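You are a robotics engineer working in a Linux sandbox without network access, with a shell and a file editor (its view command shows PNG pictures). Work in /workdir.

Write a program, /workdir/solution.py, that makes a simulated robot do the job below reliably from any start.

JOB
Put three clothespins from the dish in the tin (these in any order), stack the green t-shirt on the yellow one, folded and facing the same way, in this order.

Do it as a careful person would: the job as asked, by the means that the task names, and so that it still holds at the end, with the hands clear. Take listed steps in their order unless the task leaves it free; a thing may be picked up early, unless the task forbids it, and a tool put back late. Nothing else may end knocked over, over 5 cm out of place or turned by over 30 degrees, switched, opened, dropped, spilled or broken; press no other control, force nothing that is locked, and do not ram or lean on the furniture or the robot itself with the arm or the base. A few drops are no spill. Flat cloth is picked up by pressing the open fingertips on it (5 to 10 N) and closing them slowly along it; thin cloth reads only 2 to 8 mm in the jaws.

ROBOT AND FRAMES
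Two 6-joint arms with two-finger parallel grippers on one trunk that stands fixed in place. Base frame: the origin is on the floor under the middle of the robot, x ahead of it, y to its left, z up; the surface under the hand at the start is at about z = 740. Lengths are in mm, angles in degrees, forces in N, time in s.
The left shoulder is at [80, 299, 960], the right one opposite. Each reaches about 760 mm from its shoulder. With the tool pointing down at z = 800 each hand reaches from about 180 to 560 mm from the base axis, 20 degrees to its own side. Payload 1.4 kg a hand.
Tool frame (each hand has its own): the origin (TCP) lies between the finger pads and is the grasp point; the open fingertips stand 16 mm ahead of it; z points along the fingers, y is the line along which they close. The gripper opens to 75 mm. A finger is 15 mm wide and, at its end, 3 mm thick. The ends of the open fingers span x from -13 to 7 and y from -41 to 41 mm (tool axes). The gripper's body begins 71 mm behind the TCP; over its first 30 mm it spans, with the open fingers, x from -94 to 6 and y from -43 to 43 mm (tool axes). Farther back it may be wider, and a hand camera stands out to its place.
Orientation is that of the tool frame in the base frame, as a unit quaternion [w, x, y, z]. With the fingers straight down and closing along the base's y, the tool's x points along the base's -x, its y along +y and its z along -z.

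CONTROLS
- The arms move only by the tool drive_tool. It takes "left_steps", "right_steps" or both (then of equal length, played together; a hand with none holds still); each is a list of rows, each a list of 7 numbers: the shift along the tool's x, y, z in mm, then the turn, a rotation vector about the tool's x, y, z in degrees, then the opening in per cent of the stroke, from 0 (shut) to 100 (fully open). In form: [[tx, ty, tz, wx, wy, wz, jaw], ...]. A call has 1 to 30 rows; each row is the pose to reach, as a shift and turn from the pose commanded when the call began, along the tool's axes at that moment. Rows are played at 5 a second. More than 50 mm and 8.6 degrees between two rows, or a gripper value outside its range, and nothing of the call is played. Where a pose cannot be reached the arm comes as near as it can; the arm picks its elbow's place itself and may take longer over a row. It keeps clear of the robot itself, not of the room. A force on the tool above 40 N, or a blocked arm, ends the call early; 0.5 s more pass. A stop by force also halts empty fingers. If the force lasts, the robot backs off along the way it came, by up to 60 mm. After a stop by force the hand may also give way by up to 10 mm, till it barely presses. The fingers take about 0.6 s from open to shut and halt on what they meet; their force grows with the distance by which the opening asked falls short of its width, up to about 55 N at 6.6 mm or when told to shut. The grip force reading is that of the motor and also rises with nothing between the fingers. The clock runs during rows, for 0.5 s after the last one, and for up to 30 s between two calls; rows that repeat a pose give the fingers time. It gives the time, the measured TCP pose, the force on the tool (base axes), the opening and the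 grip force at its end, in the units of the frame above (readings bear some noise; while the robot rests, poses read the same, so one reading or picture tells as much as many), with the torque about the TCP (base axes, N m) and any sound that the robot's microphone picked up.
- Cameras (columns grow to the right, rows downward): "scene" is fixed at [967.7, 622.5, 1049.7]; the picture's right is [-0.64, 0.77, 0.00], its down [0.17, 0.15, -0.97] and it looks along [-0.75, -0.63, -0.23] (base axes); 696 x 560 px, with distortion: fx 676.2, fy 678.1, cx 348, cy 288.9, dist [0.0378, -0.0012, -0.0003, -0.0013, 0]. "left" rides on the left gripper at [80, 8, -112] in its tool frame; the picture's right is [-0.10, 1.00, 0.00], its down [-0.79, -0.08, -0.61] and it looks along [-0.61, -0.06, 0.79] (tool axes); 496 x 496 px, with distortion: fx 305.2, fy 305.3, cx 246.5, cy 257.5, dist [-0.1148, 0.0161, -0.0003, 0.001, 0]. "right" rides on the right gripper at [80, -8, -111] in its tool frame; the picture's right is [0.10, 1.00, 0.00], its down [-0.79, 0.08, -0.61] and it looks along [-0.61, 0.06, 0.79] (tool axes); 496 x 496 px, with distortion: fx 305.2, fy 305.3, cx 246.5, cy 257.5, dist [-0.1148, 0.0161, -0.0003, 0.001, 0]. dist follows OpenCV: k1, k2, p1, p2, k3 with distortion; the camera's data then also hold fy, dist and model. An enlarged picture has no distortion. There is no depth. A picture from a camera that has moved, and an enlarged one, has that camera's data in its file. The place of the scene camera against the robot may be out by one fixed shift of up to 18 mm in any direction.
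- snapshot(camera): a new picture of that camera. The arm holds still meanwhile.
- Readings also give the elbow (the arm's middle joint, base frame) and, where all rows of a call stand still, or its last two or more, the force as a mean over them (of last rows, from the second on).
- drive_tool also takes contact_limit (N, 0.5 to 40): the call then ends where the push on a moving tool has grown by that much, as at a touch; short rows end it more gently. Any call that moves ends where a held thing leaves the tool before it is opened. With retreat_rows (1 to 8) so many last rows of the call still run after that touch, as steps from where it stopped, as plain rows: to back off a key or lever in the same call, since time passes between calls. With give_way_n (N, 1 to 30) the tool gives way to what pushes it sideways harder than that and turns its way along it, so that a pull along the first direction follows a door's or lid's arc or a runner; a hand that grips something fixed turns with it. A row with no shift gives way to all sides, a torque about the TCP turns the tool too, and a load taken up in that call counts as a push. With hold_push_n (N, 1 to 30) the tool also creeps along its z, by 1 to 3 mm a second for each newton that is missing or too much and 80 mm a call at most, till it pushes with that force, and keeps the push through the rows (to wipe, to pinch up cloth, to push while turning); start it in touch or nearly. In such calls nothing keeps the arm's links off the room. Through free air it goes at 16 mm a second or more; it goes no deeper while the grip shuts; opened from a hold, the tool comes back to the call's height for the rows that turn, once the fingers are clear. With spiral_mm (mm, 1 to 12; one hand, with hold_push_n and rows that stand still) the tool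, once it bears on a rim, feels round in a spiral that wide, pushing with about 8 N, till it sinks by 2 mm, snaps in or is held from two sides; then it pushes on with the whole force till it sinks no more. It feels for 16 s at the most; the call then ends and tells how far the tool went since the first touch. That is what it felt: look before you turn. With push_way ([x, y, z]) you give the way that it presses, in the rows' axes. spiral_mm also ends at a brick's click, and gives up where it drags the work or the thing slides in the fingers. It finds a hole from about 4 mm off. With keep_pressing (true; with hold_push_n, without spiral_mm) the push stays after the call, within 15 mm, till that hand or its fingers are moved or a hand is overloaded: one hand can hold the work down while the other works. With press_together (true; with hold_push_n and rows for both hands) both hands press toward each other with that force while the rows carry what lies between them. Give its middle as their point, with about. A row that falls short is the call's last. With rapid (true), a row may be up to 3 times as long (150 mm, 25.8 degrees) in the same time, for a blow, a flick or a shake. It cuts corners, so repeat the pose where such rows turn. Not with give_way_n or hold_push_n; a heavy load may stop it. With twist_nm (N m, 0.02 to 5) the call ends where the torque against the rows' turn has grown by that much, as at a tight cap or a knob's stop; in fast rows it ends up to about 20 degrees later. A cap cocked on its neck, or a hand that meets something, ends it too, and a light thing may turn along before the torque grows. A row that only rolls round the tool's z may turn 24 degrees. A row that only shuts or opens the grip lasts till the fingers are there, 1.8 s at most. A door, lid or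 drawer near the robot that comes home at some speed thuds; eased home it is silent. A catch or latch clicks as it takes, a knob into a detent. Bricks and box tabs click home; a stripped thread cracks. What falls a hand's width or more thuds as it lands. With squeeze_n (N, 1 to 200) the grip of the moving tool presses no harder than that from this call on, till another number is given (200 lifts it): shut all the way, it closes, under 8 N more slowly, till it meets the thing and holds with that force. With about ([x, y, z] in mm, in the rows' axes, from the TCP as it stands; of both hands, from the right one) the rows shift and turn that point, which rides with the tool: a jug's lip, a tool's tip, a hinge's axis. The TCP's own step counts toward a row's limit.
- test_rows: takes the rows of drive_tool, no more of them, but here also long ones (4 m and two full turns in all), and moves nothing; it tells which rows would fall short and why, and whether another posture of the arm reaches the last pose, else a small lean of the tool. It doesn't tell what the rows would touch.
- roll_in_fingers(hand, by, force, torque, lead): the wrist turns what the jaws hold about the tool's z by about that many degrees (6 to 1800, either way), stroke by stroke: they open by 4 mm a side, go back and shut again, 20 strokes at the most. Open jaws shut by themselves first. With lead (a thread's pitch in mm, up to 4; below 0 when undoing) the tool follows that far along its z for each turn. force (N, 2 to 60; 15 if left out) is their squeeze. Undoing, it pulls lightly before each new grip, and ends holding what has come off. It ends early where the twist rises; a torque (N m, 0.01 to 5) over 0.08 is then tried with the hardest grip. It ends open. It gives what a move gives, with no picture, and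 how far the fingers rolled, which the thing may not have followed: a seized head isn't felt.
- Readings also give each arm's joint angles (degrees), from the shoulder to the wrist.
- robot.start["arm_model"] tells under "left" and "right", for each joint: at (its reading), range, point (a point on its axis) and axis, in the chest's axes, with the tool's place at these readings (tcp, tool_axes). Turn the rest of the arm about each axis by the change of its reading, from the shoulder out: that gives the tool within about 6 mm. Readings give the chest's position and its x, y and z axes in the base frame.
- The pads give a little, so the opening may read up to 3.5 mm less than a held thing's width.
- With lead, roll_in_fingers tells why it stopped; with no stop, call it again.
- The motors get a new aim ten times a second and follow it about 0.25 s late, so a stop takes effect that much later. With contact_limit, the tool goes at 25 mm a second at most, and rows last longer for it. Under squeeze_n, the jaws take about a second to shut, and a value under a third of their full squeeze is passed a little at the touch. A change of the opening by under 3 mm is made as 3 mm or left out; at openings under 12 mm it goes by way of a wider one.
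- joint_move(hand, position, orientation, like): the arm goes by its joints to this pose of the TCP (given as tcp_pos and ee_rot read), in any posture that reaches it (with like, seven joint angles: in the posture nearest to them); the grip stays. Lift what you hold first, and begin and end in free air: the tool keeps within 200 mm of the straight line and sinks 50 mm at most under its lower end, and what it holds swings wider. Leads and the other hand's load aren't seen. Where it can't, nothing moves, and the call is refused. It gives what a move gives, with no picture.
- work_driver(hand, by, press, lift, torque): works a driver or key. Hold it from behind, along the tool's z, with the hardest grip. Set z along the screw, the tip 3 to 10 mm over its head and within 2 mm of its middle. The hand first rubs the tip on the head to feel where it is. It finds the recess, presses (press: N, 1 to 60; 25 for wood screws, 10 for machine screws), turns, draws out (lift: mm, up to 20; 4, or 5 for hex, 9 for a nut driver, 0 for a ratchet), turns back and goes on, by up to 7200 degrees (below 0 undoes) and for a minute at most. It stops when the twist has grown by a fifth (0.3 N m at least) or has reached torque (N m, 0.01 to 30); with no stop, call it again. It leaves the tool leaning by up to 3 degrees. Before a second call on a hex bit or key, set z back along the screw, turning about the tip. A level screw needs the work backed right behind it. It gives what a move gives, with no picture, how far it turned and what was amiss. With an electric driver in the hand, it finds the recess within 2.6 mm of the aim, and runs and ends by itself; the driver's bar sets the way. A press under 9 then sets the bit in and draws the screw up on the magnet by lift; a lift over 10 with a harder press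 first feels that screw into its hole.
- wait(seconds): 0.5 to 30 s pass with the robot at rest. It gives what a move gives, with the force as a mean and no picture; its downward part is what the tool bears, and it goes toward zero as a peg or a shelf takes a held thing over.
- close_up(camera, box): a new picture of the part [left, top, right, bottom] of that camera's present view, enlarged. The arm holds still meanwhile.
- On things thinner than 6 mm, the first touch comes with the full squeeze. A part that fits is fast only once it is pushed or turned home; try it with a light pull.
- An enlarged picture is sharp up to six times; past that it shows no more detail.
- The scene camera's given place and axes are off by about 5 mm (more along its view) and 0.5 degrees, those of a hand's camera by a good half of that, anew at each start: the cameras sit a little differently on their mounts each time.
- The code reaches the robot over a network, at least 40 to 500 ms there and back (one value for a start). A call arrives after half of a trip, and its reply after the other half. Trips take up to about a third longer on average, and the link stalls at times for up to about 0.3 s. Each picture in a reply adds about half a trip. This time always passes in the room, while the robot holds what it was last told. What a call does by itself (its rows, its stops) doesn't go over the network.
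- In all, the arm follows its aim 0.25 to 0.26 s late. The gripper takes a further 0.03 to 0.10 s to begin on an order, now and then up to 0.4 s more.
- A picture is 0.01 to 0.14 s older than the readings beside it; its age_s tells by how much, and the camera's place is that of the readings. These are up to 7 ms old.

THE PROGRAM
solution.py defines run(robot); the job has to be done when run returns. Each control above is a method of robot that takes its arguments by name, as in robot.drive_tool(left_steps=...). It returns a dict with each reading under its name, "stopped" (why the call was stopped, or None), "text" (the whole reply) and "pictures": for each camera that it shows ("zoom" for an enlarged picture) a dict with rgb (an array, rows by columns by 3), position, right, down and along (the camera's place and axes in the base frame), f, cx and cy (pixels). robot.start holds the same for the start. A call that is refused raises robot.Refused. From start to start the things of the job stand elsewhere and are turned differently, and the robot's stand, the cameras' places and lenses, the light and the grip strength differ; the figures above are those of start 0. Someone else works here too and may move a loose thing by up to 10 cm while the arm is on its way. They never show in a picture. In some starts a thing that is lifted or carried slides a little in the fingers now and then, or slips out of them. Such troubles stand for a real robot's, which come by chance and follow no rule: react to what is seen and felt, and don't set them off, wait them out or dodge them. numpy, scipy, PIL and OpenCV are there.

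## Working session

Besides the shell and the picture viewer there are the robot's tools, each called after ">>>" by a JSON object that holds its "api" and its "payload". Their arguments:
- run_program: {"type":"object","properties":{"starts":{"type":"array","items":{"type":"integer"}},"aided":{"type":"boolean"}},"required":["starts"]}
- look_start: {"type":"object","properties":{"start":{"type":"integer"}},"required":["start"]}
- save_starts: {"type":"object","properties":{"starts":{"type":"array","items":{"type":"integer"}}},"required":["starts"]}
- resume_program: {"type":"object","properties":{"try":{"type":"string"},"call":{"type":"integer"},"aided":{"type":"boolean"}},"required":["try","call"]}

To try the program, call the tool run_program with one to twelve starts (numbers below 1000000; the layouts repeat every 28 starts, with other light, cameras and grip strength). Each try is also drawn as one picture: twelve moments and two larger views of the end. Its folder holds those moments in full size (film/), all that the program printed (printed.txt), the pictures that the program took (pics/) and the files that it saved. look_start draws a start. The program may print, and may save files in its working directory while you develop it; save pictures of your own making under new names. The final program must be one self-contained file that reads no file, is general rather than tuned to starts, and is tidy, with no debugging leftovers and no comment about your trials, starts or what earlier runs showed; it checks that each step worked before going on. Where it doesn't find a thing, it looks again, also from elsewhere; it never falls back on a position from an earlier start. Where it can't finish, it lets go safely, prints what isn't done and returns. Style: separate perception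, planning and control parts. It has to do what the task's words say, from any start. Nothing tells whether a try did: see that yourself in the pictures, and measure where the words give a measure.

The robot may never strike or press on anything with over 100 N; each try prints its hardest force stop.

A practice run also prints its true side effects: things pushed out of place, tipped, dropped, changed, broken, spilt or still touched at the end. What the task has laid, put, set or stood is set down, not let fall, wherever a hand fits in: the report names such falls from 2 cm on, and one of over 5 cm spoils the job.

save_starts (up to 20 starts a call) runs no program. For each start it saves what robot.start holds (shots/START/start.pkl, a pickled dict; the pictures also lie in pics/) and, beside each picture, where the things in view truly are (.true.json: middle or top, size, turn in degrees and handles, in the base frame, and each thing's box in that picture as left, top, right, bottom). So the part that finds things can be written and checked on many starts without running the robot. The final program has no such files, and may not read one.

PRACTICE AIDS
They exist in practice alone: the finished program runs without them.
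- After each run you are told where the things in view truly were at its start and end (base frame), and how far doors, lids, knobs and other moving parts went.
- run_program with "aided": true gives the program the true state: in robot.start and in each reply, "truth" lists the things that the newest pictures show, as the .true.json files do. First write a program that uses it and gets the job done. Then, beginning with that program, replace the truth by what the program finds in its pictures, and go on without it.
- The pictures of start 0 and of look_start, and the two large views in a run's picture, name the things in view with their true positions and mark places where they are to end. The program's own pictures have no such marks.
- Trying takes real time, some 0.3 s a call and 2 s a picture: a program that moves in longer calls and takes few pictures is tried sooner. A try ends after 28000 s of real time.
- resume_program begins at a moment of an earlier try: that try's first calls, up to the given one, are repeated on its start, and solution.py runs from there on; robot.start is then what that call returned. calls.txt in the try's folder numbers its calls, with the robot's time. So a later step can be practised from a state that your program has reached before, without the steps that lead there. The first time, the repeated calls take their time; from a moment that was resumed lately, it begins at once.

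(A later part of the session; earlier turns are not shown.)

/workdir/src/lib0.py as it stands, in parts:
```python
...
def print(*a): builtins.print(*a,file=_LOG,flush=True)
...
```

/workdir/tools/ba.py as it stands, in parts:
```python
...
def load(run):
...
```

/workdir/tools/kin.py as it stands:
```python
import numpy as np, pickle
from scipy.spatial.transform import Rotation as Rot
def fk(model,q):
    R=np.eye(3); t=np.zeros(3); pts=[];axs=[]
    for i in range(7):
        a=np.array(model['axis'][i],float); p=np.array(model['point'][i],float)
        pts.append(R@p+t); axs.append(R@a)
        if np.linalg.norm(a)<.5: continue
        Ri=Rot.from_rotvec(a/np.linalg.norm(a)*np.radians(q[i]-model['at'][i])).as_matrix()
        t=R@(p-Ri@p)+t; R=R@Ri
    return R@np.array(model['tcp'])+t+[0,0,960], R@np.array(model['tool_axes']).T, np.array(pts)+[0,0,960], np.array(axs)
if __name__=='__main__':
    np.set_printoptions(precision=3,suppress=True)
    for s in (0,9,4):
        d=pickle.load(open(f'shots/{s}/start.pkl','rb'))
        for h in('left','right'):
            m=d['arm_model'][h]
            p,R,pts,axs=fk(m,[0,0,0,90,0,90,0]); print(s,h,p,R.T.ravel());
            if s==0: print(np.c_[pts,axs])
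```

```bash
cd /workdir && cat src/20_view.py && cat src/lib0.py
```

```text
# ----------------------------------------------------------------------------
# Perception: pictures, colours and the cameras' true aim
# ----------------------------------------------------------------------------

def gripper_parts(opening):
    """Corner points of the two fingers and of the gripper's body, in the tool's axes."""
    parts = [np.array([[x, y, z] for x in (-94, 6) for y in (-48, 48) for z in (-71, -110)], float)]
    for side in (-1, 1):
        inner = side * opening / 2
        parts.append(np.array([[x, inner + side * y, z] for z, xs, thickness in
                               ((TIP_AHEAD, (-13, 7), 3), (-71, (-60, 8), 21))
                               for x in xs for y in (0, thickness)]))
    return parts


class View:
    """One picture of a hand camera, with the tool pose at which it was taken."""

    def __init__(self, hand, picture, point, axes, joints, opening):
        self.hand, self.rgb = hand, picture["rgb"]
        self.point, self.axes, self.joints = point, axes, joints
        self.read_position = np.array(picture["position"], float)
        self.read_frame = np.column_stack([picture["right"], picture["down"], picture["along"]])
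        self.position, self.frame = self.read_position, self.read_frame
        self.focal = np.array([picture["f"], picture.get("fy", picture["f"])])
        self.centre = np.array([picture["cx"], picture["cy"]])
        self.distortion = np.array(picture.get("dist", np.zeros(5)), float)
        self.clear = self._clear_of_gripper(opening)
        self._colours = None

    def _clear_of_gripper(self, opening):
        clear = np.ones(self.rgb.shape[:2], np.uint8)
        for part in gripper_parts(opening):
            corners = self.pixels(part @ self.axes.T + self.point).round().astype(np.int32)
            cv2.fillConvexPoly(clear, cv2.convexHull(corners), 0)
        clear = cv2.erode(clear, disc(8))
        clear[:2] = clear[-2:] = 0
        clear[:, :2] = clear[:, -2:] = 0
        return clear > 0

    def aim(self, error, slack=None):
        """Corrects the camera's pose for the wrist's pitch, yaw and roll error and its mount."""
        before_roll = self.axes @ turn("z", SIDE[self.hand] * self.joints[-1])
        shift = twist(before_roll @ (error[:3] if slack is None else error[:3] + slack))
        self.frame = shift @ self.read_frame
        self.position = self.point + shift @ (self.read_position - self.point + self.axes @ error[3:6])
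        return self

    def rays(self, pixels):
        matrix = np.array([[self.focal[0], 0, self.centre[0]], [0, self.focal[1], self.centre[1]], [0, 0, 1]])
        flat = cv2.undistortPoints(np.float64(pixels).reshape(-1, 1, 2), matrix, self.distortion)
        return np.column_stack([flat.reshape(-1, 2), np.ones(len(flat))])

    def hit(self, rays, z):
        """Where rays (camera axes) meet a level plane."""
        way = rays @ self.frame.T
        return self.position[:2] + way[:, :2] * ((z - self.position[2]) / np.minimum(way[:, 2], -0.02))[:, None]

    def pixels(self, points):
        local = (points - self.position) @ self.frame
        flat = local[..., :2] / np.maximum(local[..., 2:], 1.0)
        radius = np.minimum((flat ** 2).sum(-1, keepdims=True), 3.0)
        return flat * (1 + self.distortion[0] * radius + self.distortion[1] * radius ** 2) * self.focal + self.centre

    def colours(self):
        """Redness, blueness and brightness of each pixel, measured against the table top."""
        if self._colours is None:
            smooth = cv2.GaussianBlur(self.rgb.astype(np.float32), (0, 0), 0.8) + 4
            red, blue = np.log(smooth[..., 0] / smooth[..., 1]), np.log(smooth[..., 2] / smooth[..., 1])
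            light = smooth[..., 1]
            wood = self.clear & (red > -0.02) & (red < 0.36) & (blue < -0.12) & (blue > -0.58)
            if wood.sum() > 500:
                wood &= light > 0.8 * np.percentile(light[wood], 85)
                table = np.median(smooth[wood], axis=0)
            else:
                table = np.array([190.0, 168.0, 125.0])
            self._colours = (red - np.log(table[0] / table[1]), blue - np.log(table[2] / table[1]), light / table[1])
        return self._colours

    def mask(self, colour):
        red, blue, light = self.colours()
        found = {
            "green": lambda: (red < -0.24) & (blue < 0.12),
            "red": lambda: red > 0.5,
            "blue": lambda: (red < -0.2) & (blue > 0.22) & (light > 0.33),
            "yellow": lambda: (blue < -0.3) & (red > -0.1) & (red < 0.12 - 0.12 * blue) & (light > 0.4),
            "grey": lambda: (red > -0.19) & (red < 0.03) & (blue > 0.085) & (light > 0.4),
            "wood": lambda: (np.abs(red) < 0.12) & (blue > -0.25) & (blue < 0.13) & (light > 0.45),
        }[colour]()
        return found & self.clear


def blobs(mask, least_area=20):
    """The connected parts of a mask, largest first."""
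    count, labels, stats, _ = cv2.connectedComponentsWithStats(mask.astype(np.uint8))
    order = sorted(range(1, count), key=lambda k: -stats[k, cv2.CC_STAT_AREA])
    return [labels == k for k in order if stats[k, cv2.CC_STAT_AREA] >= least_area]


def disc(radius):
    size = 2 * int(round(radius)) + 1
    return cv2.getStructuringElement(cv2.MORPH_ELLIPSE, (size, size))


def grown(mask, radius):
    return cv2.dilate(mask.astype(np.uint8), disc(radius)) > 0


def shrunk(mask, radius):
    return cv2.erode(mask.astype(np.uint8), disc(radius)) > 0


def outline_of(mask):
    contours, _ = cv2.findContours(mask.astype(np.uint8), cv2.RETR_EXTERNAL, cv2.CHAIN_APPROX_NONE)
    return max(contours, key=cv2.contourArea)[:, 0]


def filled(mask):
    result = np.zeros(mask.shape, np.uint8)
    contours, _ = cv2.findContours(mask.astype(np.uint8), cv2.RETR_EXTERNAL, cv2.CHAIN_APPROX_NONE)
    cv2.drawContours(result, contours, -1, 1, -1)
    return result > 0


COMPASS = np.array([heading(a) for a in range(0, 360, 15)])
LANDMARKS = {"blue": (TABLE_Z + 2, TABLE_Z + 8), "yellow": (TABLE_Z + 28, TABLE_Z + 38)}
EDGE_BANDS = {"near": (120.0, 400.0), "far": (680.0, 1500.0)}


class Sighting:
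    """The outline of the dish (blue) or of the pile's top shirt (yellow) in one view."""

    def __init__(self, view, colour, mask):
        self.view, self.colour = view, colour
        hidden = grown(~view.clear | view.mask("green"), 4)
        hull = cv2.convexHull(outline_of(mask))[:, 0]
        self.rays = view.rays(hull)
        free = ~hidden[hull[:, 1], hull[:, 0]]
        valid = free[(view.hit(self.rays, LANDMARKS[colour][1]) @ COMPASS.T).argmax(0)]
        self.valid = valid[:12] & valid[12:]

    def extents(self):
        """How far the thing reaches in each compass direction."""
        return np.min([(self.view.hit(self.rays, z) @ COMPASS.T).max(0) for z in LANDMARKS[self.colour]], axis=0)

    def middles(self):
        extents = self.extents()
        return (extents[:12] - extents[12:]) / 2

    def widths(self):
        extents = self.extents()
        return extents[:12] + extents[12:]


def sight(view, colour):
    """The dish or the yellow shirt in a view, told by colour and size."""
    mask = view.mask(colour)
    if colour == "blue":
        mask = (mask | (view.mask("red") & grown(mask, 6))) & ~grown(shrunk(view.mask("yellow"), 2), 25)
        mask = shrunk(grown(mask, 2), 2)
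    for blob in blobs(grown(shrunk(mask, 1), 1), 300)[:3]:
        flat = view.hit(view.rays(outline_of(blob)), LANDMARKS[colour][1])
        area, middle = cv2.contourArea(flat.astype(np.float32)), flat.mean(0)
        least, most = (7000, 30000) if colour == "blue" else (14000, 70000)
        if least < area < most and 250 < middle[0] < 800:
            return Sighting(view, colour, blob)
    return None


def table_edges(view):
    """Rays to the table's near and far edge, as far as the view shows them."""
    wood = view.mask("wood")
    rim = np.zeros(wood.shape, np.uint8)
    for blob in blobs(grown(shrunk(wood, 2), 2), 1500):
        cv2.polylines(rim, [outline_of(blob)], True, 1)
    rim[grown(~view.clear, 3)] = 0
    rows, columns = np.nonzero(rim)
    if len(rows) < 50:
        return {}
    rays = view.rays(np.column_stack([columns, rows]))
    flat = view.hit(rays, TABLE_Z)
    rng, edges = np.random.default_rng(0), {}
    for name, (least, most) in EDGE_BANDS.items():
        band = np.flatnonzero((flat[:, 0] > least) & (flat[:, 0] < most))
        if len(band) < 80:
            continue
        first, second = rng.choice(band, (2, 300))
        run = flat[first] - flat[second]
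        lengthwise = (np.abs(run[:, 1]) > 120) & (np.abs(run[:, 0]) < 0.3 * np.abs(run[:, 1]))
        if not lengthwise.any():
            continue
        planes = np.cross(rays[first], rays[second])[lengthwise]
        planes /= np.linalg.norm(planes, axis=1, keepdims=True)
        offsets = planes @ rays.T * view.focal[0]
        beyond = np.minimum((offsets > 4).mean(1), (offsets < -4).mean(1))
        support = (np.abs(offsets[:, band]) < 1.0) & (beyond < 0.04)[:, None]
        best = band[support[support.sum(1).argmax()]]
        if len(best) >= 80:
            best = best[np.argsort(flat[best, 1])]
            edges[name] = np.array([rays[part].mean(0) for part in np.array_split(best, 6)])
    return edges


class Calibration:
    """What is wrong with the hand cameras' read poses, found from the table's edges, dish and pile."""

    ERROR_SPREAD = np.array([4.0, 4.0, 4.0, 2.5, 2.5, 2.5])
    SLACK = 0.3

    def __init__(self, views):
        self.error = {hand: np.zeros(6) for hand in HANDS}
        self.table = np.array([260.0, 950.0, 0.0])
        self.sightings = [s for view in views for s in (sight(view, "blue"), sight(view, "yellow")) if s is not None]
        self._drop_partly_hidden()
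        edges = [table_edges(view) for view in views]

        def misfit(x, scale):
            self.error = {"left": x[:6] * self.ERROR_SPREAD, "right": x[6:12] * self.ERROR_SPREAD}
            self.table = np.array([260.0, 950.0, 0.0]) + x[12:15] * [100, 200, 6]
            parts = []
            for k, view in enumerate(views):
                view.aim(self.error[view.hand], x[15 + 3 * k:18 + 3 * k] * self.SLACK)
                parts.append(self._edge_misfit(view, edges[k]))
            for colour in LANDMARKS:
                group = [s for s in self.sightings if s.colour == colour]
                if len(group) > 1:
                    middles, valid = np.array([s.middles() for s in group]), np.array([s.valid for s in group])
                    mean = (middles * valid).sum(0) / np.maximum(valid.sum(0), 1)
                    parts.append((middles - mean)[valid] / 2.0)
            return np.concatenate([soft(np.concatenate(parts), scale), x])

        x = np.zeros(15 + 3 * len(views))
        for scale in (20.0, 4.0, 1.5):
            x = least_squares(misfit, x, args=(scale,), max_nfev=8).x
        self.residual = float(np.median(np.abs(misfit(x, 1.5)[:-len(x)])))

    def _drop_partly_hidden(self):
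        for colour in LANDMARKS:
            group = [s for s in self.sightings if s.colour == colour]
            if len(group) > 2:
                widths = np.ma.array([s.widths() for s in group], mask=[~s.valid for s in group])
                usual = np.ma.median(widths, axis=0).filled(1.0)
                for s in group:
                    s.valid &= np.abs(s.widths() / usual - 1) < 0.15

    def _edge_misfit(self, view, edges):
        """How far, in half pixels, the seen edges lie from the table's."""
        parts = [np.zeros(0)]
        for name, rays in edges.items():
            anchor = np.array([self.table[0 if name == "near" else 1], 0.0, TABLE_Z])
            plane = unit(np.cross(anchor - view.position, np.append(heading(90 + self.table[2]), 0.0)))
            parts.append(rays @ view.frame.T @ plane * view.focal[0] * 2)
        return np.concatenate(parts)

    def apply(self, view):
        """Aims a new view, with a last correction from the table's edges."""
        error = self.error[view.hand]
        edges = table_edges(view.aim(error))

        def misfit(x):
            view.aim(error, x * self.SLACK)
            return np.concatenate([soft(self._edge_misfit(view, edges), 3.0), x])

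        misfit(least_squares(misfit, np.zeros(3), max_nfev=8).x)
        return view

    def near_edge(self, y):
        return self.table[0] - y * np.tan(np.radians(self.table[2]))


def soft(residuals, scale):
    """Residuals whose squares grow only slowly past scale, so that outliers count little."""
    return np.sign(residuals) * scale * np.sqrt(np.log1p((residuals / scale) ** 2))


import time, pickle
import numpy as np, cv2
from scipy.spatial.transform import Rotation as Rot
np.set_printoptions(precision=1,suppress=True,linewidth=160)
HANDS=('left','right'); SIDE={'left':1,'right':-1}
def rot(axis,deg): return Rot.from_euler(axis,deg,degrees=True).as_matrix()
DOWN=np.diag([-1.,1,-1])
def tool(heading=0,tilt=0,roll=0):
    """fingers lean by tilt toward heading; roll about own z"""
    return rot('z',heading)@rot('y',-tilt)@DOWN@rot('z',roll)
def bearing(h,p): return np.degrees(np.arctan2(p[1]-300*SIDE[h],p[0]-60))
def ik(h,p,R):
    s=SIDE[h]; W=p-166.3*R[:,2]-44*R[:,0]
    a=np.arctan2(W[1]-300*s,W[0]-60); Q=rot('z',-np.degrees(a))@R
    z=Q[:,2]; yaw=np.arcsin(np.clip(z[1],-1,1)); pitch=np.arctan2(-z[2],z[0])
    r=np.hypot(W[0]-60,W[1]-300*s)-20-74*np.cos(pitch); hh=W[2]-960+74*np.sin(pitch)
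    L1,L2=264.,np.hypot(245,60); d=np.hypot(r,hh)
    c=(d*d-L1*L1-L2*L2)/(2*L1*L2)
    if abs(c)>1: return None,d
    e=np.arccos(c); q2=np.arctan2(r,hh)-np.arctan2(L2*np.sin(e),L1+L2*np.cos(e)); q4=e+np.arctan2(60,245)
    q5=pitch-q2-(q4-np.pi/2)
    M=(rot('y',np.degrees(pitch))@rot('z',np.degrees(yaw))).T@Q
    roll=np.arctan2(M[2,1],M[1,1])
    return np.degrees([-s*a,q2,0,q4,q5,np.pi/2+s*yaw,-s*roll]),d
import builtins
_LOG=open('log.txt','w')
def print(*a): builtins.print(*a,file=_LOG,flush=True)
class Bot:
    def __init__(s,robot):
        s.r=robot; s.last=robot.start; s.cmd={h:s.meas(h) for h in HANDS}; s.jaw={h:min(100,s.last[h+'_grip_width']/.75) for h in HANDS}; s.log=[]
    def meas(s,h):
        q=s.last[h+'_ee_rot']; return np.array(s.last[h+'_tcp_pos'],float),Rot.from_quat([q[1],q[2],q[3],q[0]]).as_matrix()
    def note(s,tag,rep):
        if 'left_tcp_pos' in rep: s.last=rep
        s.log.append((tag,{k:v for k,v in rep.items() if k!='pictures'},{c:{k:v for k,v in p.items() if k!='rgb'} for c,p in rep.get('pictures',{}).items()},{h:s.cmd[h] for h in HANDS}))
    def show(s,tag,hands=HANDS):
        for h in hands:
            p,R=s.meas(h); e=Rot.from_matrix(R@s.cmd[h][1].T).as_rotvec(degrees=True)
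            print(f"{tag} t={s.last['time_s']} real={time.time()%10000:.0f} {h} p{p} err{p-s.cmd[h][0]} rot{e} F{s.last[h+'_wrist_force']} w{s.last[h+'_grip_width']} g{s.last[h+'_gripper_force']} stop={s.last['stopped']}")
    def move(s,tag='',speed=150,turn=35,hold=0,**kw):
        goals={h:kw.pop(h) for h in HANDS if h in kw}
        n=1
        for h,g in goals.items():
            p,R=s.cmd[h]; goals[h]=g=(p if g[0] is None else np.array(g[0],float),R if g[1] is None else g[1],s.jaw[h] if len(g)<3 else g[2])
            n=max(n,int(np.ceil(np.linalg.norm(g[0]-p)/speed*5)),int(np.ceil(np.degrees(Rot.from_matrix(R.T@g[1]).magnitude())/turn*5)))
        path={}
        for h,g in goals.items():
            p,R=s.cmd[h]; w=Rot.from_matrix(R.T@g[1]).as_rotvec()
            path[h]=[(p+(g[0]-p)*min(1,k/n),R@Rot.from_rotvec(w*min(1,k/n)).as_matrix(),g[2]) for k in range(1,n+1+hold)]
        return s.play(path,tag,**kw)
    def play(s,path,tag='',**kw):
        n=len(next(iter(path.values())))
        for i in range(0,n,30):
            args={}
            for h,P in path.items():
                p,R=s.cmd[h]
                args[h+'_steps']=[[*map(float,R.T@(a-p)),*map(float,Rot.from_matrix(R.T@b).as_rotvec(degrees=True)),float(j)] for a,b,j in P[i:i+30]]
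            rep=s.r.drive_tool(**args,**kw); s.last=rep
            for h,P in path.items():
                a,b,j=P[i:i+30][-1]; s.cmd[h]=(a,b); s.jaw[h]=j
            s.note(tag,rep); s.show(tag,list(path))
            if any('out of reach' in k for k in rep): print(tag,'REACH',[v for k,v in rep.items() if 'out of reach' in k]); rep['stopped']='reach'
            if rep['stopped']:
                pass
                for h in path: s.cmd[h]=s.meas(h)
                break
        return rep
    def snap(s,c,tag=''):
        rep=s.r.snapshot(camera=c); s.note('snap '+tag,rep); return rep['pictures'][c]
    def zoom(s,c,box,tag=''):
        rep=s.r.close_up(camera=c,box=box); s.note('zoom '+tag,rep); return rep['pictures']['zoom']
    def dump(s): pickle.dump(s.log,open('log.pkl','wb'))
LIM=np.array([[-146,171],[-86,116],[-1,1],[4,173],[-86,86],[4,176],[-116,116]])
def ok(h,p,R,dmax=505):
    q,d=ik(h,np.array(p,float),R)
    return q is not None and d<dmax and (q>LIM[:,0]).all() and (q<LIM[:,1]).all()
def lean(h,p,yaw=None,lo=0,hi=110,heading=None):
    """least tilt that reaches p; yaw = direction of the tool's -x seen from above"""
    p=np.array(p,float); hd=bearing(h,p) if heading is None else heading
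    for t in np.arange(lo,hi,2.):
        R=tool(hd,t,0 if yaw is None else hd-yaw)
        if ok(h,p,R): return R
    raise ValueError(f'no reach {h} {p}')
def jm(b,h,p,R,tag=''):
    q=Rot.from_matrix(R).as_quat()
    rep=b.r.joint_move(hand=h,position=[float(v) for v in p],orientation=[float(v) for v in (q[3],*q[:3])])
    b.cmd[h]=(np.array(p,float),R); b.note(tag,rep); b.show(tag,[h]); return rep

def shirt(b):
    for l in b.log[::-1]:
        for t in l[1].get('truth',[]):
            if t['name']=='green t-shirt': return t
    return [t for t in b.r.start['truth'] if t['name']=='green t-shirt'][0]
def glide(b,tag,speed=200,hold=0,rapid=False,**goals):
    """straight line with the tilt raised wherever the arm needs it"""
    n=2
    for h,g in goals.items():
        p,R=b.cmd[h]; n=max(n,int(np.ceil(np.linalg.norm(g[0]-p)/speed*5)),int(np.ceil(np.degrees(Rot.from_matrix(R.T@g[1]).magnitude())/6.5)))
    path={}
    for h,g in goals.items():
        p,R=b.cmd[h]; w=Rot.from_matrix(R.T@g[1]).as_rotvec(); P=[]
        for k in range(1,n+1):
            a=p+(g[0]-p)*k/n; Q=R@Rot.from_rotvec(w*k/n).as_matrix()
            if not ok(h,a,Q,512): print('NOT OK',tag,h,k,n,a,ik(h,a,Q))
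            P.append((a,Q,g[2] if len(g)>2 else b.jaw[h]))
        path[h]=P+[P[-1]]*hold
    return b.play(path,tag,**({'rapid':True} if rapid else {}))
```

```bash
cd /workdir && cat exp/e3.py && cat tools/ba.py | head -60 && cat tools/mont.py && cat shots/1/pics/*scene*.true.json | head -c 5000
```

```text
OTHER={'left':'right','right':'left'}
def run(robot):
    b=Bot(robot)
    try: go(b)
    finally: b.dump()
def go(b):
    g=shirt(b); y0=g['centre'][1]; mode=(2,3) if g['lies_open']!=0.2 else (0,1)
    A=np.array
    def at(h,p,lo=0,jaw=None): return (A(p,float),lean(h,p,None,lo))+(() if jaw is None else (jaw,))
    def park(h): return at(h,[330,330*SIDE[h],1000],50,100)
    glide(b,'park',left=park('left'))
    c=A(g['centre']); c[2]=g['top_z']-50
    glide(b,'over',right=at('right',c+[0,0,110],20,80)); glide(b,'down',right=at('right',c,20))
    b.move('close',right=(None,None,0),hold=1)
    hold='right'
    def high(h,z): return at(h,[400,y0*.5-10*SIDE[h],z],80)
    glide(b,'lift',right=at('right',[440,y0*.5,1050],50)); glide(b,'lift',right=high('right',1280),hold=3)
    todo=list(mode)
    for it in range(2):
        b.snap('scene'); b.snap(OTHER[hold]); g=shirt(b); print(g)
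        K=A(g['own_corners']); k=min(todo,key=lambda k:K[k][2]); todo.remove(k); c=K[k]+[0,0,12]; h=OTHER[hold]
        R=lean(h,c,None,70 if c[2]>870 else 45); 
        glide(b,'pre',**{h:(c-110*R[:,2],R,100)},hold=1); b.snap(h); g=shirt(b); c=A(g['own_corners'])[k]+[0,0,12]
        glide(b,'in',speed=120,**{h:(c+8*R[:,2],R,100)})
        b.move('close',**{h:(None,None,0)},hold=1); b.snap(h); print(shirt(b))
        if it==0:
            b.move('open',**{hold:(None,None,100)},hold=1)
            p,R=b.cmd[hold]; glide(b,'back',**{hold:(p-80*R[:,2]+[0,0,-20],R)})
            glide(b,'swap',**{hold:park(hold),h:high(h,1350)},hold=4); hold=h
    Z=1230
    def wide(d,x,z,t): return {h:at(h,[x,y0*.5+SIDE[h]*d/2,z],t) for h in HANDS}
    glide(b,'level',**wide(260,430,Z,70)); d=260
    while d<640:
        d+=20; glide(b,f'd{d}',hold=1,**wide(d,430,Z,70))
        gap=b.meas('left')[0][1]-b.meas('right')[0][1]; f=b.last['right_wrist_force'][1]-b.last['left_wrist_force'][1]
        print('gap',d,gap,f)
        if d-gap>7: break
    d-=20; b.snap('scene'); print(shirt(b))
    glide(b,'out',**wide(d,700,1180,75),hold=2); glide(b,'dn',**wide(d,690,1050,70)); b.snap('scene')
    glide(b,'lay',**wide(d,330,810,20)); b.snap('scene')
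    b.move('open',left=(None,None,100),right=(None,None,100),hold=1)
    glide(b,'up',**{h:at(h,[340,y0*.5+SIDE[h]*170,1020]) for h in HANDS})
    b.snap('left'); b.snap('right'); b.snap('scene'); print(shirt(b))
import sys,glob,json,pickle,numpy as np,cv2,itertools
sys.path.insert(0,'tools')
from kin import fk
from scipy.spatial.transform import Rotation as Rot
from scipy.optimize import least_squares
np.set_printoptions(precision=2,suppress=True,linewidth=170)
def load(run):
    log=pickle.load(open(run+'/log.pkl','rb')); S=[(l[0],log[k-1][1],l[2]) for k,l in enumerate(log) if l[0].startswith('snap')]
    F=[f for f in sorted(glob.glob(run+'/pics/*.png')) if '/000_' not in f]
    V=[]
    for l,f in zip(S,F):
        h=list(l[2])[0]; c=l[2][h]; assert h in f
        q=l[1][h+'_ee_rot']
        V.append(dict(h=h,w=l[1][h+'_grip_width'],im=cv2.imread(f),c=c,p=np.array(l[1][h+'_tcp_pos']),R=Rot.from_quat([*q[1:],q[0]]).as_matrix(),q=np.array(l[1][h+'_joint angles']),Rc=np.c_[c['right'],c['down'],c['along']],pos=np.array(c['position'])))
    return V,log
def und(v,uv):
    c=v['c']; K=np.array([[c['f'],0,c['cx']],[0,c['fy'],c['cy']],[0,0,1]])
    x=cv2.undistortPoints(np.float64(uv).reshape(-1,1,2),K,np.array(c['dist'])).reshape(-1,2); return np.c_[x,np.ones(len(x))]
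def matches(V):
    sift=cv2.SIFT_create(contrastThreshold=0.012)
    for h in('left','right'):
        g=np.max([cv2.cvtColor(v['im'],cv2.COLOR_BGR2GRAY) for v in V if v['h']==h],0)
        m=cv2.erode((g>110).astype(np.uint8),np.ones((13,13))); m[330:]=0
        for v in V:
            if v['h']==h:
                k,d=sift.detectAndCompute(cv2.cvtColor(v['im'],cv2.COLOR_BGR2GRAY),m)
                v['x']=und(v,[p.pt for p in k]); d=np.sqrt(d/d.sum(1,keepdims=True)); v['d']=d
    M=[]
    for i,j in itertools.combinations(range(len(V)),2):
        a,b=V[i],V[j]
        mm=[m for m,n in cv2.BFMatcher().knnMatch(a['d'],b['d'],k=2) if m.distance<.72*n.distance]
        if len(mm)<8 or np.linalg.norm(a['pos']-b['pos'])<20: continue
        M.append((i,j,a['x'][[m.queryIdx for m in mm]],b['x'][[m.trainIdx for m in mm]]))
    return M
def epi(P,M):
    out=[]
    for i,j,a,b in M:
        ra=a@P[i][1].T; rb=b@P[j][1].T; t=P[j][0]-P[i][0]; t=t/np.linalg.norm(t)
        na=np.cross(t,ra); nb=np.cross(t,rb)
        out.append(305*(na*rb).sum(1)/np.sqrt((na**2).sum(1)+(nb**2).sum(1)))
    return np.concatenate(out)
def rv(x): return Rot.from_rotvec(x,degrees=True).as_matrix()
if __name__=='__main__':
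  for run in sys.argv[1:]:
    V,log=load(run); M=matches(V); print(run,len(M),sum(len(m[2]) for m in M))
    def const(x):
        P=[]
        for v in V:
            o=x[:6] if v['h']=='left' else x[6:12]; E=v['R']@rv(o[:3])@v['R'].T
            P.append((v['p']+E@(v['pos']-v['p'])+v['R']@o[3:],E@v['Rc']))
        return P
    def solve(model,x,prior):
        for sc in(8,3,1,.6):
            def f(x):
                e=epi(model(x),M); return np.r_[np.sign(e)*sc*np.sqrt(np.log1p((e/sc)**2)),prior(x)]
            x=least_squares(f,x,max_nfev=15).x
        e=np.abs(epi(model(x),M)); print('  med %.2f  frac<1 %.2f'%(np.median(e),(e<1).mean())); return x
    x=solve(const,np.zeros(12),lambda x:x/np.tile([5,5,5,3,3,3],2)); print('  const',x)
    def free(y):
        P=[]
import sys, cv2, numpy as np
def mont(files, out, cols=4, scale=1.0, labels=None):
    ims=[cv2.imread(f) if isinstance(f,str) else f for f in files]
    h=max(i.shape[0] for i in ims); w=max(i.shape[1] for i in ims)
    h2,w2=int(h*scale),int(w*scale)
    rows=(len(ims)+cols-1)//cols
    M=np.zeros((rows*h2,cols*w2,3),np.uint8)
    for k,im in enumerate(ims):
        im=cv2.resize(im,(int(im.shape[1]*scale),int(im.shape[0]*scale)),interpolation=cv2.INTER_AREA)
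        if im.ndim==2: im=cv2.cvtColor(im,cv2.COLOR_GRAY2BGR)
        lab=labels[k] if labels else (files[k][-28:] if isinstance(files[k],str) else str(k))
        cv2.putText(im,str(lab),(3,14),0,0.45,(0,0,0),3);cv2.putText(im,str(lab),(3,14),0,0.45,(0,255,255),1)
        M[(k//cols)*h2:(k//cols)*h2+im.shape[0],(k%cols)*w2:(k%cols)*w2+im.shape[1]]=im
    cv2.imwrite(out,M)
if __name__=='__main__':
    mont(sys.argv[4:],sys.argv[1],int(sys.argv[2]),float(sys.argv[3]))
{"time_s": 0.0, "things": [{"name": "clothespin", "centre": [612.0, 227.0, 752.0], "size": [78.0, 18.0, 16.0], "yaw": -111.0, "tilt": 0, "foot_top_z": [744.0, 760.0], "box": [538, 374, 569, 408]}, {"name": "wash tin", "top": [368.0, 233.0, 744.0], "size": [124.0, 104.0], "yaw": -76.0}, {"name": "clothespin", "centre": [563.0, 245.0, 752.0], "size": [78.0, 18.0, 16.0], "yaw": -111.0, "tilt": 0, "foot_top_z": [744.0, 760.0], "box": [493, 368, 526, 400]}, {"name": "clothespin", "centre": [515.0, 264.0, 752.0], "size": [78.0, 18.0, 16.0], "yaw": -111.0, "tilt": 0, "foot_top_z": [744.0, 760.0], "box": [452, 363, 486, 390]}, {"name": "green t-shirt", "centre": [487.0, -29.0, 772.0], "corners": [[558.0, -129.0, 744.0], [588.0, -81.0, 744.0], [439.0, 88.0, 748.0], [389.0, 15.0, 742.0]], "top_z": 851.0, "own_corners": [[566.0, -25.0, 741.0], [494.0, -34.0, 741.0], [438.0, 69.0, 741.0], [542.0, -106.0, 741.0]], "lies_open": 0.21, "neck": [403.0, -7.0, 745.0], "box": [326, 368, 561, 558]}, {"name": "tin", "centre": [368.0, 233.0, 762.0], "size": [130.0, 110.0, 45.0], "yaw": -76.0, "tilt": 0, "foot_top_z": [740.0, 785.0], "box": [303, 339, 400, 407]}, {"name": "dish", "centre": [563.0, 245.0, 744.0], "size": [110.0, 170.0, 8.0], "yaw": -111.0, "tilt": 0, "foot_top_z": [740.0, 748.0], "box": [448, 367, 593, 417]}, {"name":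 "folded yellow t-shirt", "centre": [429.0, -352.0, 771.0], "size": [189.0, 229.0, 21.0], "yaw": -85.0, "tilt": 0, "foot_top_z": [761.0, 782.0]}, {"name": "folded blue t-shirt", "centre": [430.0, -346.0, 750.0], "size": [189.0, 229.0, 21.0], "yaw": -88.0, "tilt": 0, "foot_top_z": [738.0, 762.0]}]}
```

View /workdir/runs/005_start1/film.png

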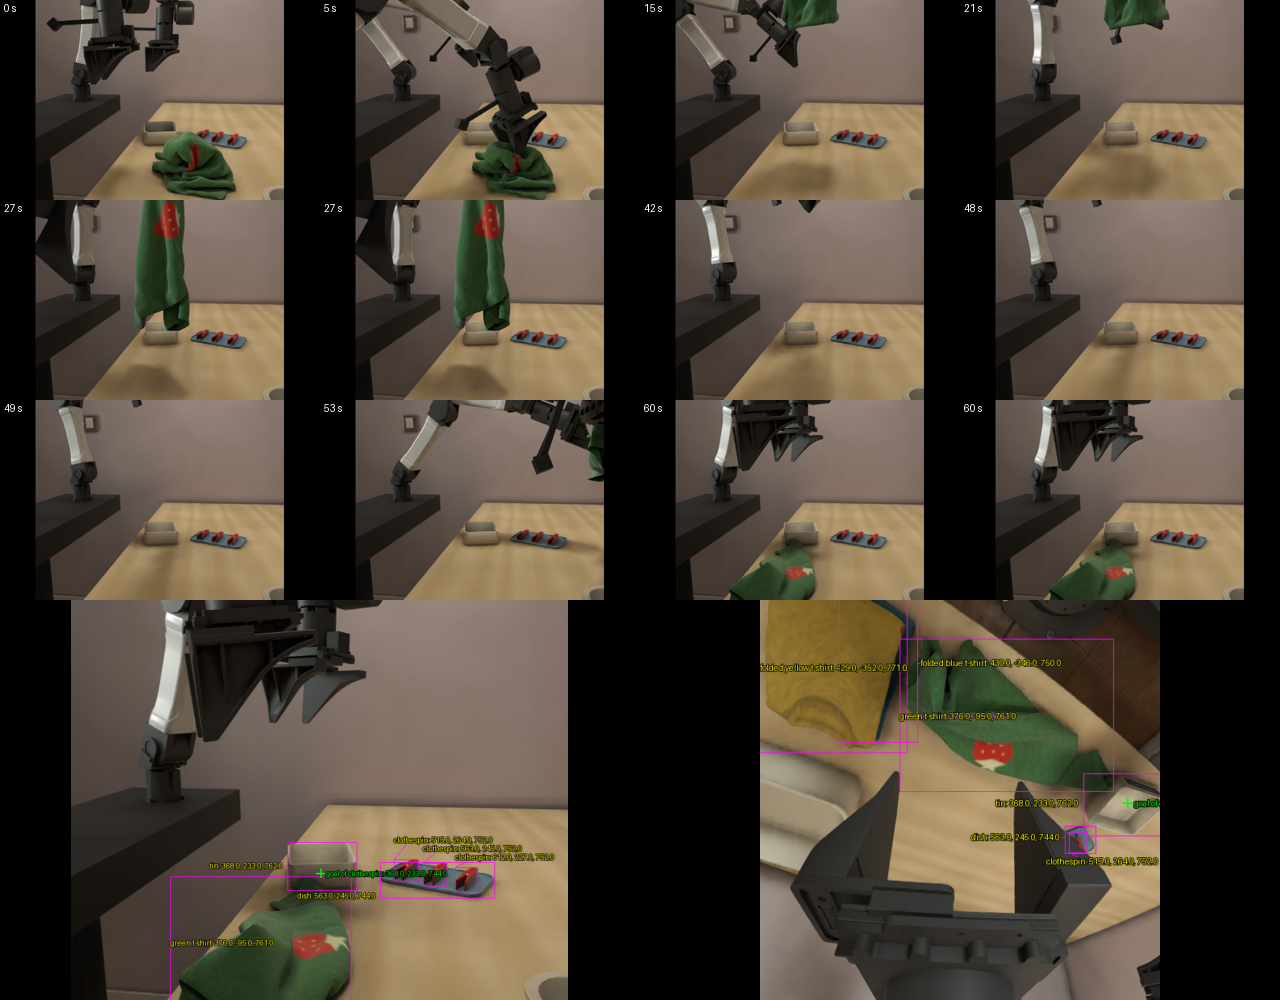

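```bash
cd /workdir && cat exp/e2.py tools/cal2.py && head -30 runs/005_start1/log.txt | cut -c1-220 && grep -n "gap" runs/005_start*/log.txt | awk -F: '{print $1,$3}' | tail -40
```

```text
def run(robot):
    b=Bot(robot); T=time.time(); print('T0',T)
    tr={t['name']:t for t in robot.start['truth']}
    tin=np.array(tr['tin']['centre'])
    jm(b,'right',[250,-450,1000],lean('right',[250,-450,1000],0),'park')
    for k,(dx,dy,z,t,yaw) in enumerate([(0,0,1000,0,0),(60,-60,1060,6,0),(60,-100,1000,0,-25),(0,80,950,0,-20),(80,0,900,0,0),(120,-60,920,10,30),(60,-100,900,0,50),(140,40,920,0,-60),(-40,-120,950,10,15),(120,0,850,0,0),(0,0,1000,0,0)]):
        p=np.array([tin[0]-30+dx,tin[1]+dy,z]); R=lean('left',p,yaw,t)
        b.move(f'L{k}',left=(p,R),speed=200,turn=40,hold=1); b.snap('left')
    p=np.array([400,tin[1]+160,800.]); R=lean('left',p,0)
    b.move('over',left=(p+[0,0,100],R,50)); b.move('over',left=(p,R,50),hold=2)
    for z in (770,760,755,750,745,740,735,730):
        b.move(f'z{z}',left=([p[0],p[1],z],R),hold=2)
    b.move('up',left=(p,R),hold=2)
    print(b.move('touch',left=(p-[0,0,70],R),contact_limit=4)['text'])
    b.move('still',left=(None,None),hold=2)
    b.move('up40',left=(b.cmd['left'][0]+[0,0,40],None),hold=2)
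    jm(b,'left',p,R,'jm')
    b.move('near',left=(p-[0,0,35],R),hold=1)
    print(b.move('push',left=(None,None),hold=6,hold_push_n=6)['text'])
    b.move('up40',left=(b.cmd['left'][0]+[0,0,40],None),hold=2)
    b.move('up',left=(b.cmd['left'][0]+[0,0,140],None),hold=2)
    jm(b,'left',[250,450,1000],lean('left',[250,450,1000],0),'park')
    for k,(x,y,z,t,yaw) in enumerate([(330,-330,1000,0,0),(330,-200,1040,0,0),(380,-80,1060,0,0),(330,50,1000,0,20),(330,100,950,0,40),(400,-300,900,0,0),(400,-100,950,10,-40),(400,-400,950,0,50),(380,-80,1060,0,0)]):
        p=np.array([x,y,z]); R=lean('right',p,yaw,t)
        b.move(f'R{k}',right=(p,R),speed=200,turn=40,hold=1); b.snap('right')
    b.dump(); print('real',T,time.time()-T)
import sys,time,pickle; sys.path.insert(0,'tools')
for f in ('00_head','10_geom','20_view'): exec(open(f'src/{f}.py').read())
import ba
from kin import fk
np.set_printoptions(precision=1,suppress=True,linewidth=170)
def rrect(w,h,r,n=8):
    return np.array([[sx*(w/2-r)+r*np.cos(a),sy*(h/2-r)+r*np.sin(a)] for k,(sx,sy) in enumerate([(1,1),(-1,1),(-1,-1),(1,-1)]) for a in np.linspace(k*np.pi/2,(k+1)*np.pi/2,n)])
def tips(v):
    g=v.rgb.max(2).astype(float); out=[]
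    return out
for run in sys.argv[1:]:
    V,log=ba.load(run); T={t['name']:t for l in log for t in l[1].get('truth',[])}
    am=pickle.load(open(f"shots/{run.split('start')[1]}/start.pkl",'rb'))['arm_model']
    views=[View(v['h'],dict(v['c'],rgb=v['im'][...,::-1]),v['p'],v['R'],v['q']) for v in V]
    d=T['dish']; sup=((rrect(110,170,16)@turn('z',d['yaw'])[:2,:2].T+d['centre'][:2])@COMPASS.T).max(0)
    for h in HANDS[:1]:
        S=[s for s in (sight(v,'blue') for v in views if v.hand==h) if s]
        def setj(x,tcp):
            for s in S:
                v=s.view; p0,R0,_,_=fk(am[h],v.joints); p1,R1,_,_=fk(am[h],v.joints+np.r_[x[:2],0,x[2:6]])
                E=R1@R0.T; v.dp=p1-p0; p=v.point+(0 if tcp else v.dp); R=E@v.axes
                v.position=p+E@(v.read_position-v.point)+R@x[6:9]; v.frame=R@twist(x[9:12])@v.axes.T@v.read_frame
        for tcp in(0,1):
            def f(x):
                setj(x,tcp); return np.concatenate([(s.extents()-sup-x[12])[s.valid]/2 for s in S]+[x[:12]/([6]*6+[3]*3+[.4]*3)])
            r=least_squares(f,np.zeros(13)); r=least_squares(f,r.x,loss='soft_l1'); f(r.x)
            print(run,h,'tcp' if tcp else 'joint','cost %.0f'%r.cost,r.x,'dp',np.mean([s.view.dp for s in S],0))
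            print('    ',np.array([np.sqrt(np.mean((s.extents()-sup-r.x[12])[s.valid]**2)) for s in S]))
park t=2.2 real=214 left p[ 328.1  331.2 1000.6] err[-1.9  1.2  0.6] rot[0.3 0.4 0. ] F[2.6, -1.5, 2.7] w75.1 g0.1 stop=None
over t=4.0 real=215 right p[484.7 -30.9 912.7] err[-2.3 -1.9  1.7] rot[-0.3  0.3 -0.3] F[-7.5, -4.6, -2.0] w59.8 g0.1 stop=None
down t=5.2 real=219 right p[486.8 -27.9 801.3] err[-0.2  1.1  0.3] rot[-0.2 -0.1 -0.1] F[-2.5, -1.9, 2.3] w59.8 g0.1 stop=None
close t=11.0 real=275 right p[486.  -27.7 799.4] err[-1.   1.3 -1.6] rot[-0. -0.  0.] F[0.6, 0.4, -0.5] w6.8 g28.1 stop=None
lift t=13.0 real=295 right p[ 440.6  -14.1 1048.7] err[ 0.6  0.4 -1.3] rot[-0.3  0.4  0.1] F[4.7, 2.9, 2.5] w6.8 g28.2 stop=None
lift t=15.3 real=320 right p[ 398.4   -5.1 1274.2] err[-1.6 -0.6 -5.8] rot[-0.3  0.7 -0. ] F[-0.1, -0.4, -1.6] w6.8 g27.8 stop=None
{'name': 'green t-shirt', 'centre': [428.0, 19.0, 1223.0], 'corners': [[495.0, -31.0, 1105.0], [500.0, 77.0, 1228.0], [424.0, 104.0, 1264.0], [356.0, -35.0, 1251.0]], 'top_z': 1323.0, 'own_corners': [[496.0, 76.0, 1218.0
pre t=17.8 real=346 left p[ 397.9  110.4 1150.6] err[ 0.8  1.4 -0. ] rot[-0.1  0.3  0.3] F[-1.8, 1.4, -1.9] w75.1 g0.1 stop=None
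in t=19.5 real=365 left p[ 491.3   56.7 1111.5] err[-1.2  1.4  0.2] rot[-0.1  0.3  0.1] F[-4.4, 2.2, -3.1] w75.1 g0.1 stop=None
close t=20.9 real=378 left p[ 492.2   56.5 1111.6] err[-0.3  1.2  0.3] rot[-0.1  0.3  0.1] F[-0.7, 1.5, -0.4] w0.3 g51.7 stop=None
{'name': 'green t-shirt', 'centre': [434.0, 15.0, 1224.0], 'corners': [[494.0, -40.0, 1105.0], [523.0, 50.0, 1114.0], [429.0, 102.0, 1264.0], [355.0, -34.0, 1251.0]], 'top_z': 1323.0, 'own_corners': [[506.0, 63.0, 1221.0
open t=22.4 real=396 right p[ 399.5   -5.6 1276.7] err[-0.5 -1.1 -3.3] rot[-0.1  0.4 -0. ] F[-1.8, 0.0, -0.8] w75.1 g0.0 stop=None
back t=23.3 real=407 right p[ 341.5  -55.4 1274.6] err[1.  0.8 0.7] rot[ 0.2 -0.2  0.4] F[-0.4, -1.0, -2.2] w75.1 g0.0 stop=None
swap t=26.7 real=428 right p[ 329.3 -330.9 1000.8] err[-0.7 -0.9  0.8] rot[-0.1  0.1 -0.3] F[-0.4, -1.1, 0.9] w75.1 g0.0 stop=None
swap t=26.7 real=428 left p[ 401.6  -22.  1346.2] err[ 1.6  2.5 -3.8] rot[0.4 0.6 0.3] F[-1.5, 2.1, -3.9] w0.3 g51.1 stop=None
{'name': 'green t-shirt', 'centre': [419.0, -33.0, 1064.0], 'corners': [[378.0, -86.0, 900.0], [487.0, -90.0, 892.0], [408.0, 58.0, 1047.0], [339.0, 21.0, 880.0]], 'top_z': 1355.0, 'own_corners': [[432.0, 0.0, 999.0], [3
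pre t=29.2 real=443 right p[353.3 -99.6 913.6] err[ 1.3 -1.8 -0. ] rot[ 0.2  0.  -0.2] F[-0.9, 0.4, 1.0] w75.1 g0.0 stop=None
in t=30.9 real=453 right p[434.2 -50.2 872.7] err[-4.  -1.5 -0.6] rot[ 0.1  0.2 -0.2] F[-3.0, -1.2, 2.5] w75.1 g0.1 stop=None
close t=36.7 real=485 right p[435.  -48.8 873.2] err[-3.2 -0.1 -0.1] rot[-0.1  0.2 -0.2] F[0.5, 0.4, 0.1] w4.4 g9.6 stop=None
{'name': 'green t-shirt', 'centre': [428.0, -32.0, 1064.0], 'corners': [[394.0, -69.0, 937.0], [480.0, -90.0, 886.0], [419.0, 50.0, 1151.0], [392.0, 37.0, 923.0]], 'top_z': 1356.0, 'own_corners': [[438.0, -2.0, 998.0], [
level t=39.5 real=518 left p[ 430.   115.9 1229.1] err[ 0.   0.4 -0.9] rot[ 0.3  0.1 -0.1] F[-1.3, 0.8, -4.5] w0.3 g51.6 stop=None
level t=39.5 real=518 right p[ 427.  -143.8 1229. ] err[-3.   0.7 -1. ] rot[-0.4  0.6  0.4] F[-3.4, -0.3, -3.6] w4.4 g8.8 stop=None
d280 t=40.6 real=529 left p[ 429.9  125.6 1230.5] err[-0.1  0.1  0.5] rot[ 0.   0.1 -0.1] F[-1.6, 0.8, -2.5] w0.3 g51.4 stop=None
d280 t=40.6 real=529 right p[ 428.2 -152.9 1229.1] err[-1.8  1.6 -0.9] rot[-0.2  0.5  0.3] F[-0.5, -0.8, -2.9] w4.4 g8.8 stop=None
gap 280 278.5 -1.6
d300 t=41.8 real=539 left p[ 429.6  135.3 1229.3] err[-0.4 -0.2 -0.7] rot[-0.   0.2 -0.3] F[1.9, -1.1, 3.3] w0.3 g50.8 stop=None
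d300 t=41.8 real=539 right p[ 428.9 -162.5 1228.5] err[-1.1  2.  -1.5] rot[-0.4  0.5  0.4] F[1.5, 0.8, 1.1] w4.4 g8.7 stop=None
gap 300 297.8 1.9000000000000001
d320 t=43.0 real=551 left p[ 429.9  144.9 1230.3] err[-0.1 -0.6  0.3] rot[ 0.1  0.3 -0.4] F[1.4, -0.2, 1.7] w0.3 g52.1 stop=None
d320 t=43.0 real=551 right p[ 429.1 -174.5 1229.4] err[-0.9  0.  -0.6] rot[-0.4  0.3  0.2] F[1.0, 1.0, 1.1] w4.4 g9.2 stop=None
runs/005_start1/log.txt gap 280 278.5 -1.6
runs/005_start1/log.txt gap 300 297.8 1.9000000000000001
runs/005_start1/log.txt gap 320 319.4 1.2
runs/005_start1/log.txt gap 340 336.4 0.0
runs/005_start1/log.txt gap 360 356.4 1.3
runs/005_start1/log.txt gap 380 374.6 3.8
runs/005_start1/log.txt gap 400 394.29999999999995 3.2
runs/005_start1/log.txt gap 420 412.6 2.5
runs/005_start18/log.txt gap 280 275.70000000000005 4.6
runs/005_start18/log.txt gap 300 292.5 4.800000000000001
runs/005_start2/log.txt gap 280 240.7 34.3
runs/005_start25/log.txt gap 280 280.8 1.6999999999999997
runs/005_start25/log.txt gap 300 298.7 0.6000000000000001
runs/005_start25/log.txt gap 320 318.70000000000005 2.7
runs/005_start25/log.txt gap 340 340.0 2.8
runs/005_start25/log.txt gap 360 358.70000000000005 1.7999999999999998
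runs/005_start25/log.txt gap 380 379.5 1.1
runs/005_start25/log.txt gap 400 398.9 -0.30000000000000004
runs/005_start25/log.txt gap 420 419.8 1.7
runs/005_start25/log.txt gap 440 439.6 -1.5
runs/005_start25/log.txt gap 460 459.6 2.0
runs/005_start25/log.txt gap 480 478.9 0.8
runs/005_start25/log.txt gap 500 498.4 1.4000000000000001
runs/005_start25/log.txt gap 520 519.1 1.0
runs/005_start25/log.txt gap 540 539.8 0.6000000000000001
runs/005_start25/log.txt gap 560 558.8 1.8
runs/005_start25/log.txt gap 580 578.8 0.3
runs/005_start25/log.txt gap 600 599.0 -0.2999999999999998
runs/005_start25/log.txt gap 620 618.4 0.8
runs/005_start25/log.txt gap 640 638.4 1.1
```

```bash
cd /workdir && python3 - <<'E'
import json,glob,numpy as np
for s in range(28):
    T={}
    for f in glob.glob(f'shots/{s}/pics/*.true.json'):
        for t in json.load(open(f))['things']: T[t['name']]=t
    def g(n):
        t=T.get(n); 
        return None if t is None else (t['centre'][:2],t.get('yaw'))
    print(s,'tin',g('tin'),'dish',g('dish'),'yel',g('folded yellow t-shirt'),'green',g('green t-shirt'),[ (k,g(k)) for k in T if 'basket' in k], T.get('folded yellow t-shirt',{}).get('size'))
E
```

```text
0 tin ([382.0, 228.0], -84.0) dish ([552.0, 283.0], -91.0) yel None green ([490.0, -33.0], None) [] None
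1 tin ([368.0, 233.0], -76.0) dish ([563.0, 245.0], -111.0) yel ([429.0, -352.0], -85.0) green ([487.0, -29.0], None) [] [189.0, 229.0, 21.0]
2 tin ([376.0, 273.0], -86.0) dish ([562.0, 254.0], -110.0) yel ([442.0, -362.0], -90.0) green ([493.0, -11.0], None) [] [189.0, 229.0, 21.0]
3 tin ([367.0, 273.0], -93.0) dish ([565.0, 252.0], -79.0) yel None green ([490.0, -33.0], None) [] None
4 tin ([384.0, 256.0], -96.0) dish None yel None green ([490.0, -83.0], None) [] None
5 tin ([385.0, 227.0], -98.0) dish ([559.0, 277.0], -98.0) yel None green ([490.0, -33.0], None) [] None
6 tin ([389.0, 347.0], -91.0) dish ([571.0, 338.0], -95.0) yel ([433.0, -295.0], -89.0) green ([490.0, 93.0], None) [] [189.0, 229.0, 21.0]
7 tin ([381.0, 329.0], -95.0) dish ([564.0, 384.0], -76.0) yel ([433.0, -295.0], -89.0) green ([490.0, 67.0], None) [] [189.0, 229.0, 21.0]
8 tin ([372.0, 250.0], -69.0) dish ([553.0, 312.0], -89.0) yel None green ([487.0, -29.0], None) [] None
9 tin ([380.0, 391.0], -90.0) dish ([559.0, 331.0], -118.0) yel ([433.0, -295.0], -89.0) green ([490.0, 93.0], None) [('washing basket', ([728.0, -280.0], -80.0))] [189.0, 229.0, 21.0]
10 tin ([390.0, 404.0], -93.0) dish ([566.0, 397.0], -104.0) yel ([444.0, -311.0], -81.0) green ([490.0, 93.0], None) [] [189.0, 229.0, 21.0]
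11 tin ([380.0, 370.0], -90.0) dish ([543.0, 373.0], -93.0) yel ([430.0, -270.0], -86.0) green ([490.0, 93.0], None) [] [189.0, 229.0, 21.0]
12 tin ([322.0, 383.0], -69.0) dish ([511.0, 393.0], -71.0) yel ([376.0, -269.0], -89.0) green ([437.0, 121.0], None) [] [189.0, 229.0, 21.0]
13 tin ([380.0, 301.0], -98.0) dish ([556.0, 302.0], -102.0) yel None green ([487.0, -29.0], None) [] None
14 tin ([376.0, 232.0], -63.0) dish ([566.0, 250.0], -95.0) yel None green ([490.0, -33.0], None) [] None
15 tin ([390.0, 161.0], -95.0) dish ([568.0, 137.0], -97.0) yel None green ([487.0, -129.0], None) [] None
16 tin ([387.0, 183.0], -91.0) dish None yel None green ([487.0, -79.0], None) [] None
17 tin ([387.0, 285.0], -89.0) dish None yel ([430.0, -394.0], -90.0) green ([487.0, -29.0], None) [] [189.0, 229.0, 21.0]
18 tin ([371.0, 334.0], -78.0) dish ([561.0, 374.0], -81.0) yel ([433.0, -295.0], -89.0) green ([490.0, 93.0], None) [] [189.0, 229.0, 21.0]
19 tin ([379.0, 233.0], -94.0) dish None yel ([444.0, -356.0], -95.0) green ([487.0, -29.0], None) [] [189.0, 229.0, 21.0]
20 tin ([366.0, 199.0], -73.0) dish ([565.0, 239.0], -79.0) yel None green ([490.0, -83.0], None) [] None
21 tin ([383.0, 300.0], -91.0) dish ([560.0, 303.0], -67.0) yel None green ([490.0, -33.0], None) [] None
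22 tin ([374.0, 305.0], -91.0) dish None yel ([433.0, -395.0], -89.0) green ([487.0, -29.0], None) [] [189.0, 229.0, 21.0]
23 tin ([323.0, 449.0], -93.0) dish ([517.0, 381.0], -91.0) yel ([400.0, -287.0], -90.0) green ([440.0, 143.0], None) [] [189.0, 229.0, 21.0]
24 tin ([380.0, 248.0], -88.0) dish ([560.0, 231.0], -101.0) yel None green ([493.0, -61.0], None) [] None
25 tin ([384.0, 299.0], -90.0) dish ([545.0, 252.0], -97.0) yel ([429.0, -360.0], -89.0) green ([487.0, -29.0], None) [] [189.0, 229.0, 21.0]
26 tin ([367.0, 168.0], -93.0) dish ([567.0, 151.0], -86.0) yel None green ([490.0, -133.0], None) [] None
27 tin ([377.0, 235.0], -79.0) dish ([564.0, 241.0], -93.0) yel ([449.0, -362.0], -104.0) green ([487.0, -29.0], None) [] [189.0, 229.0, 21.0]
```

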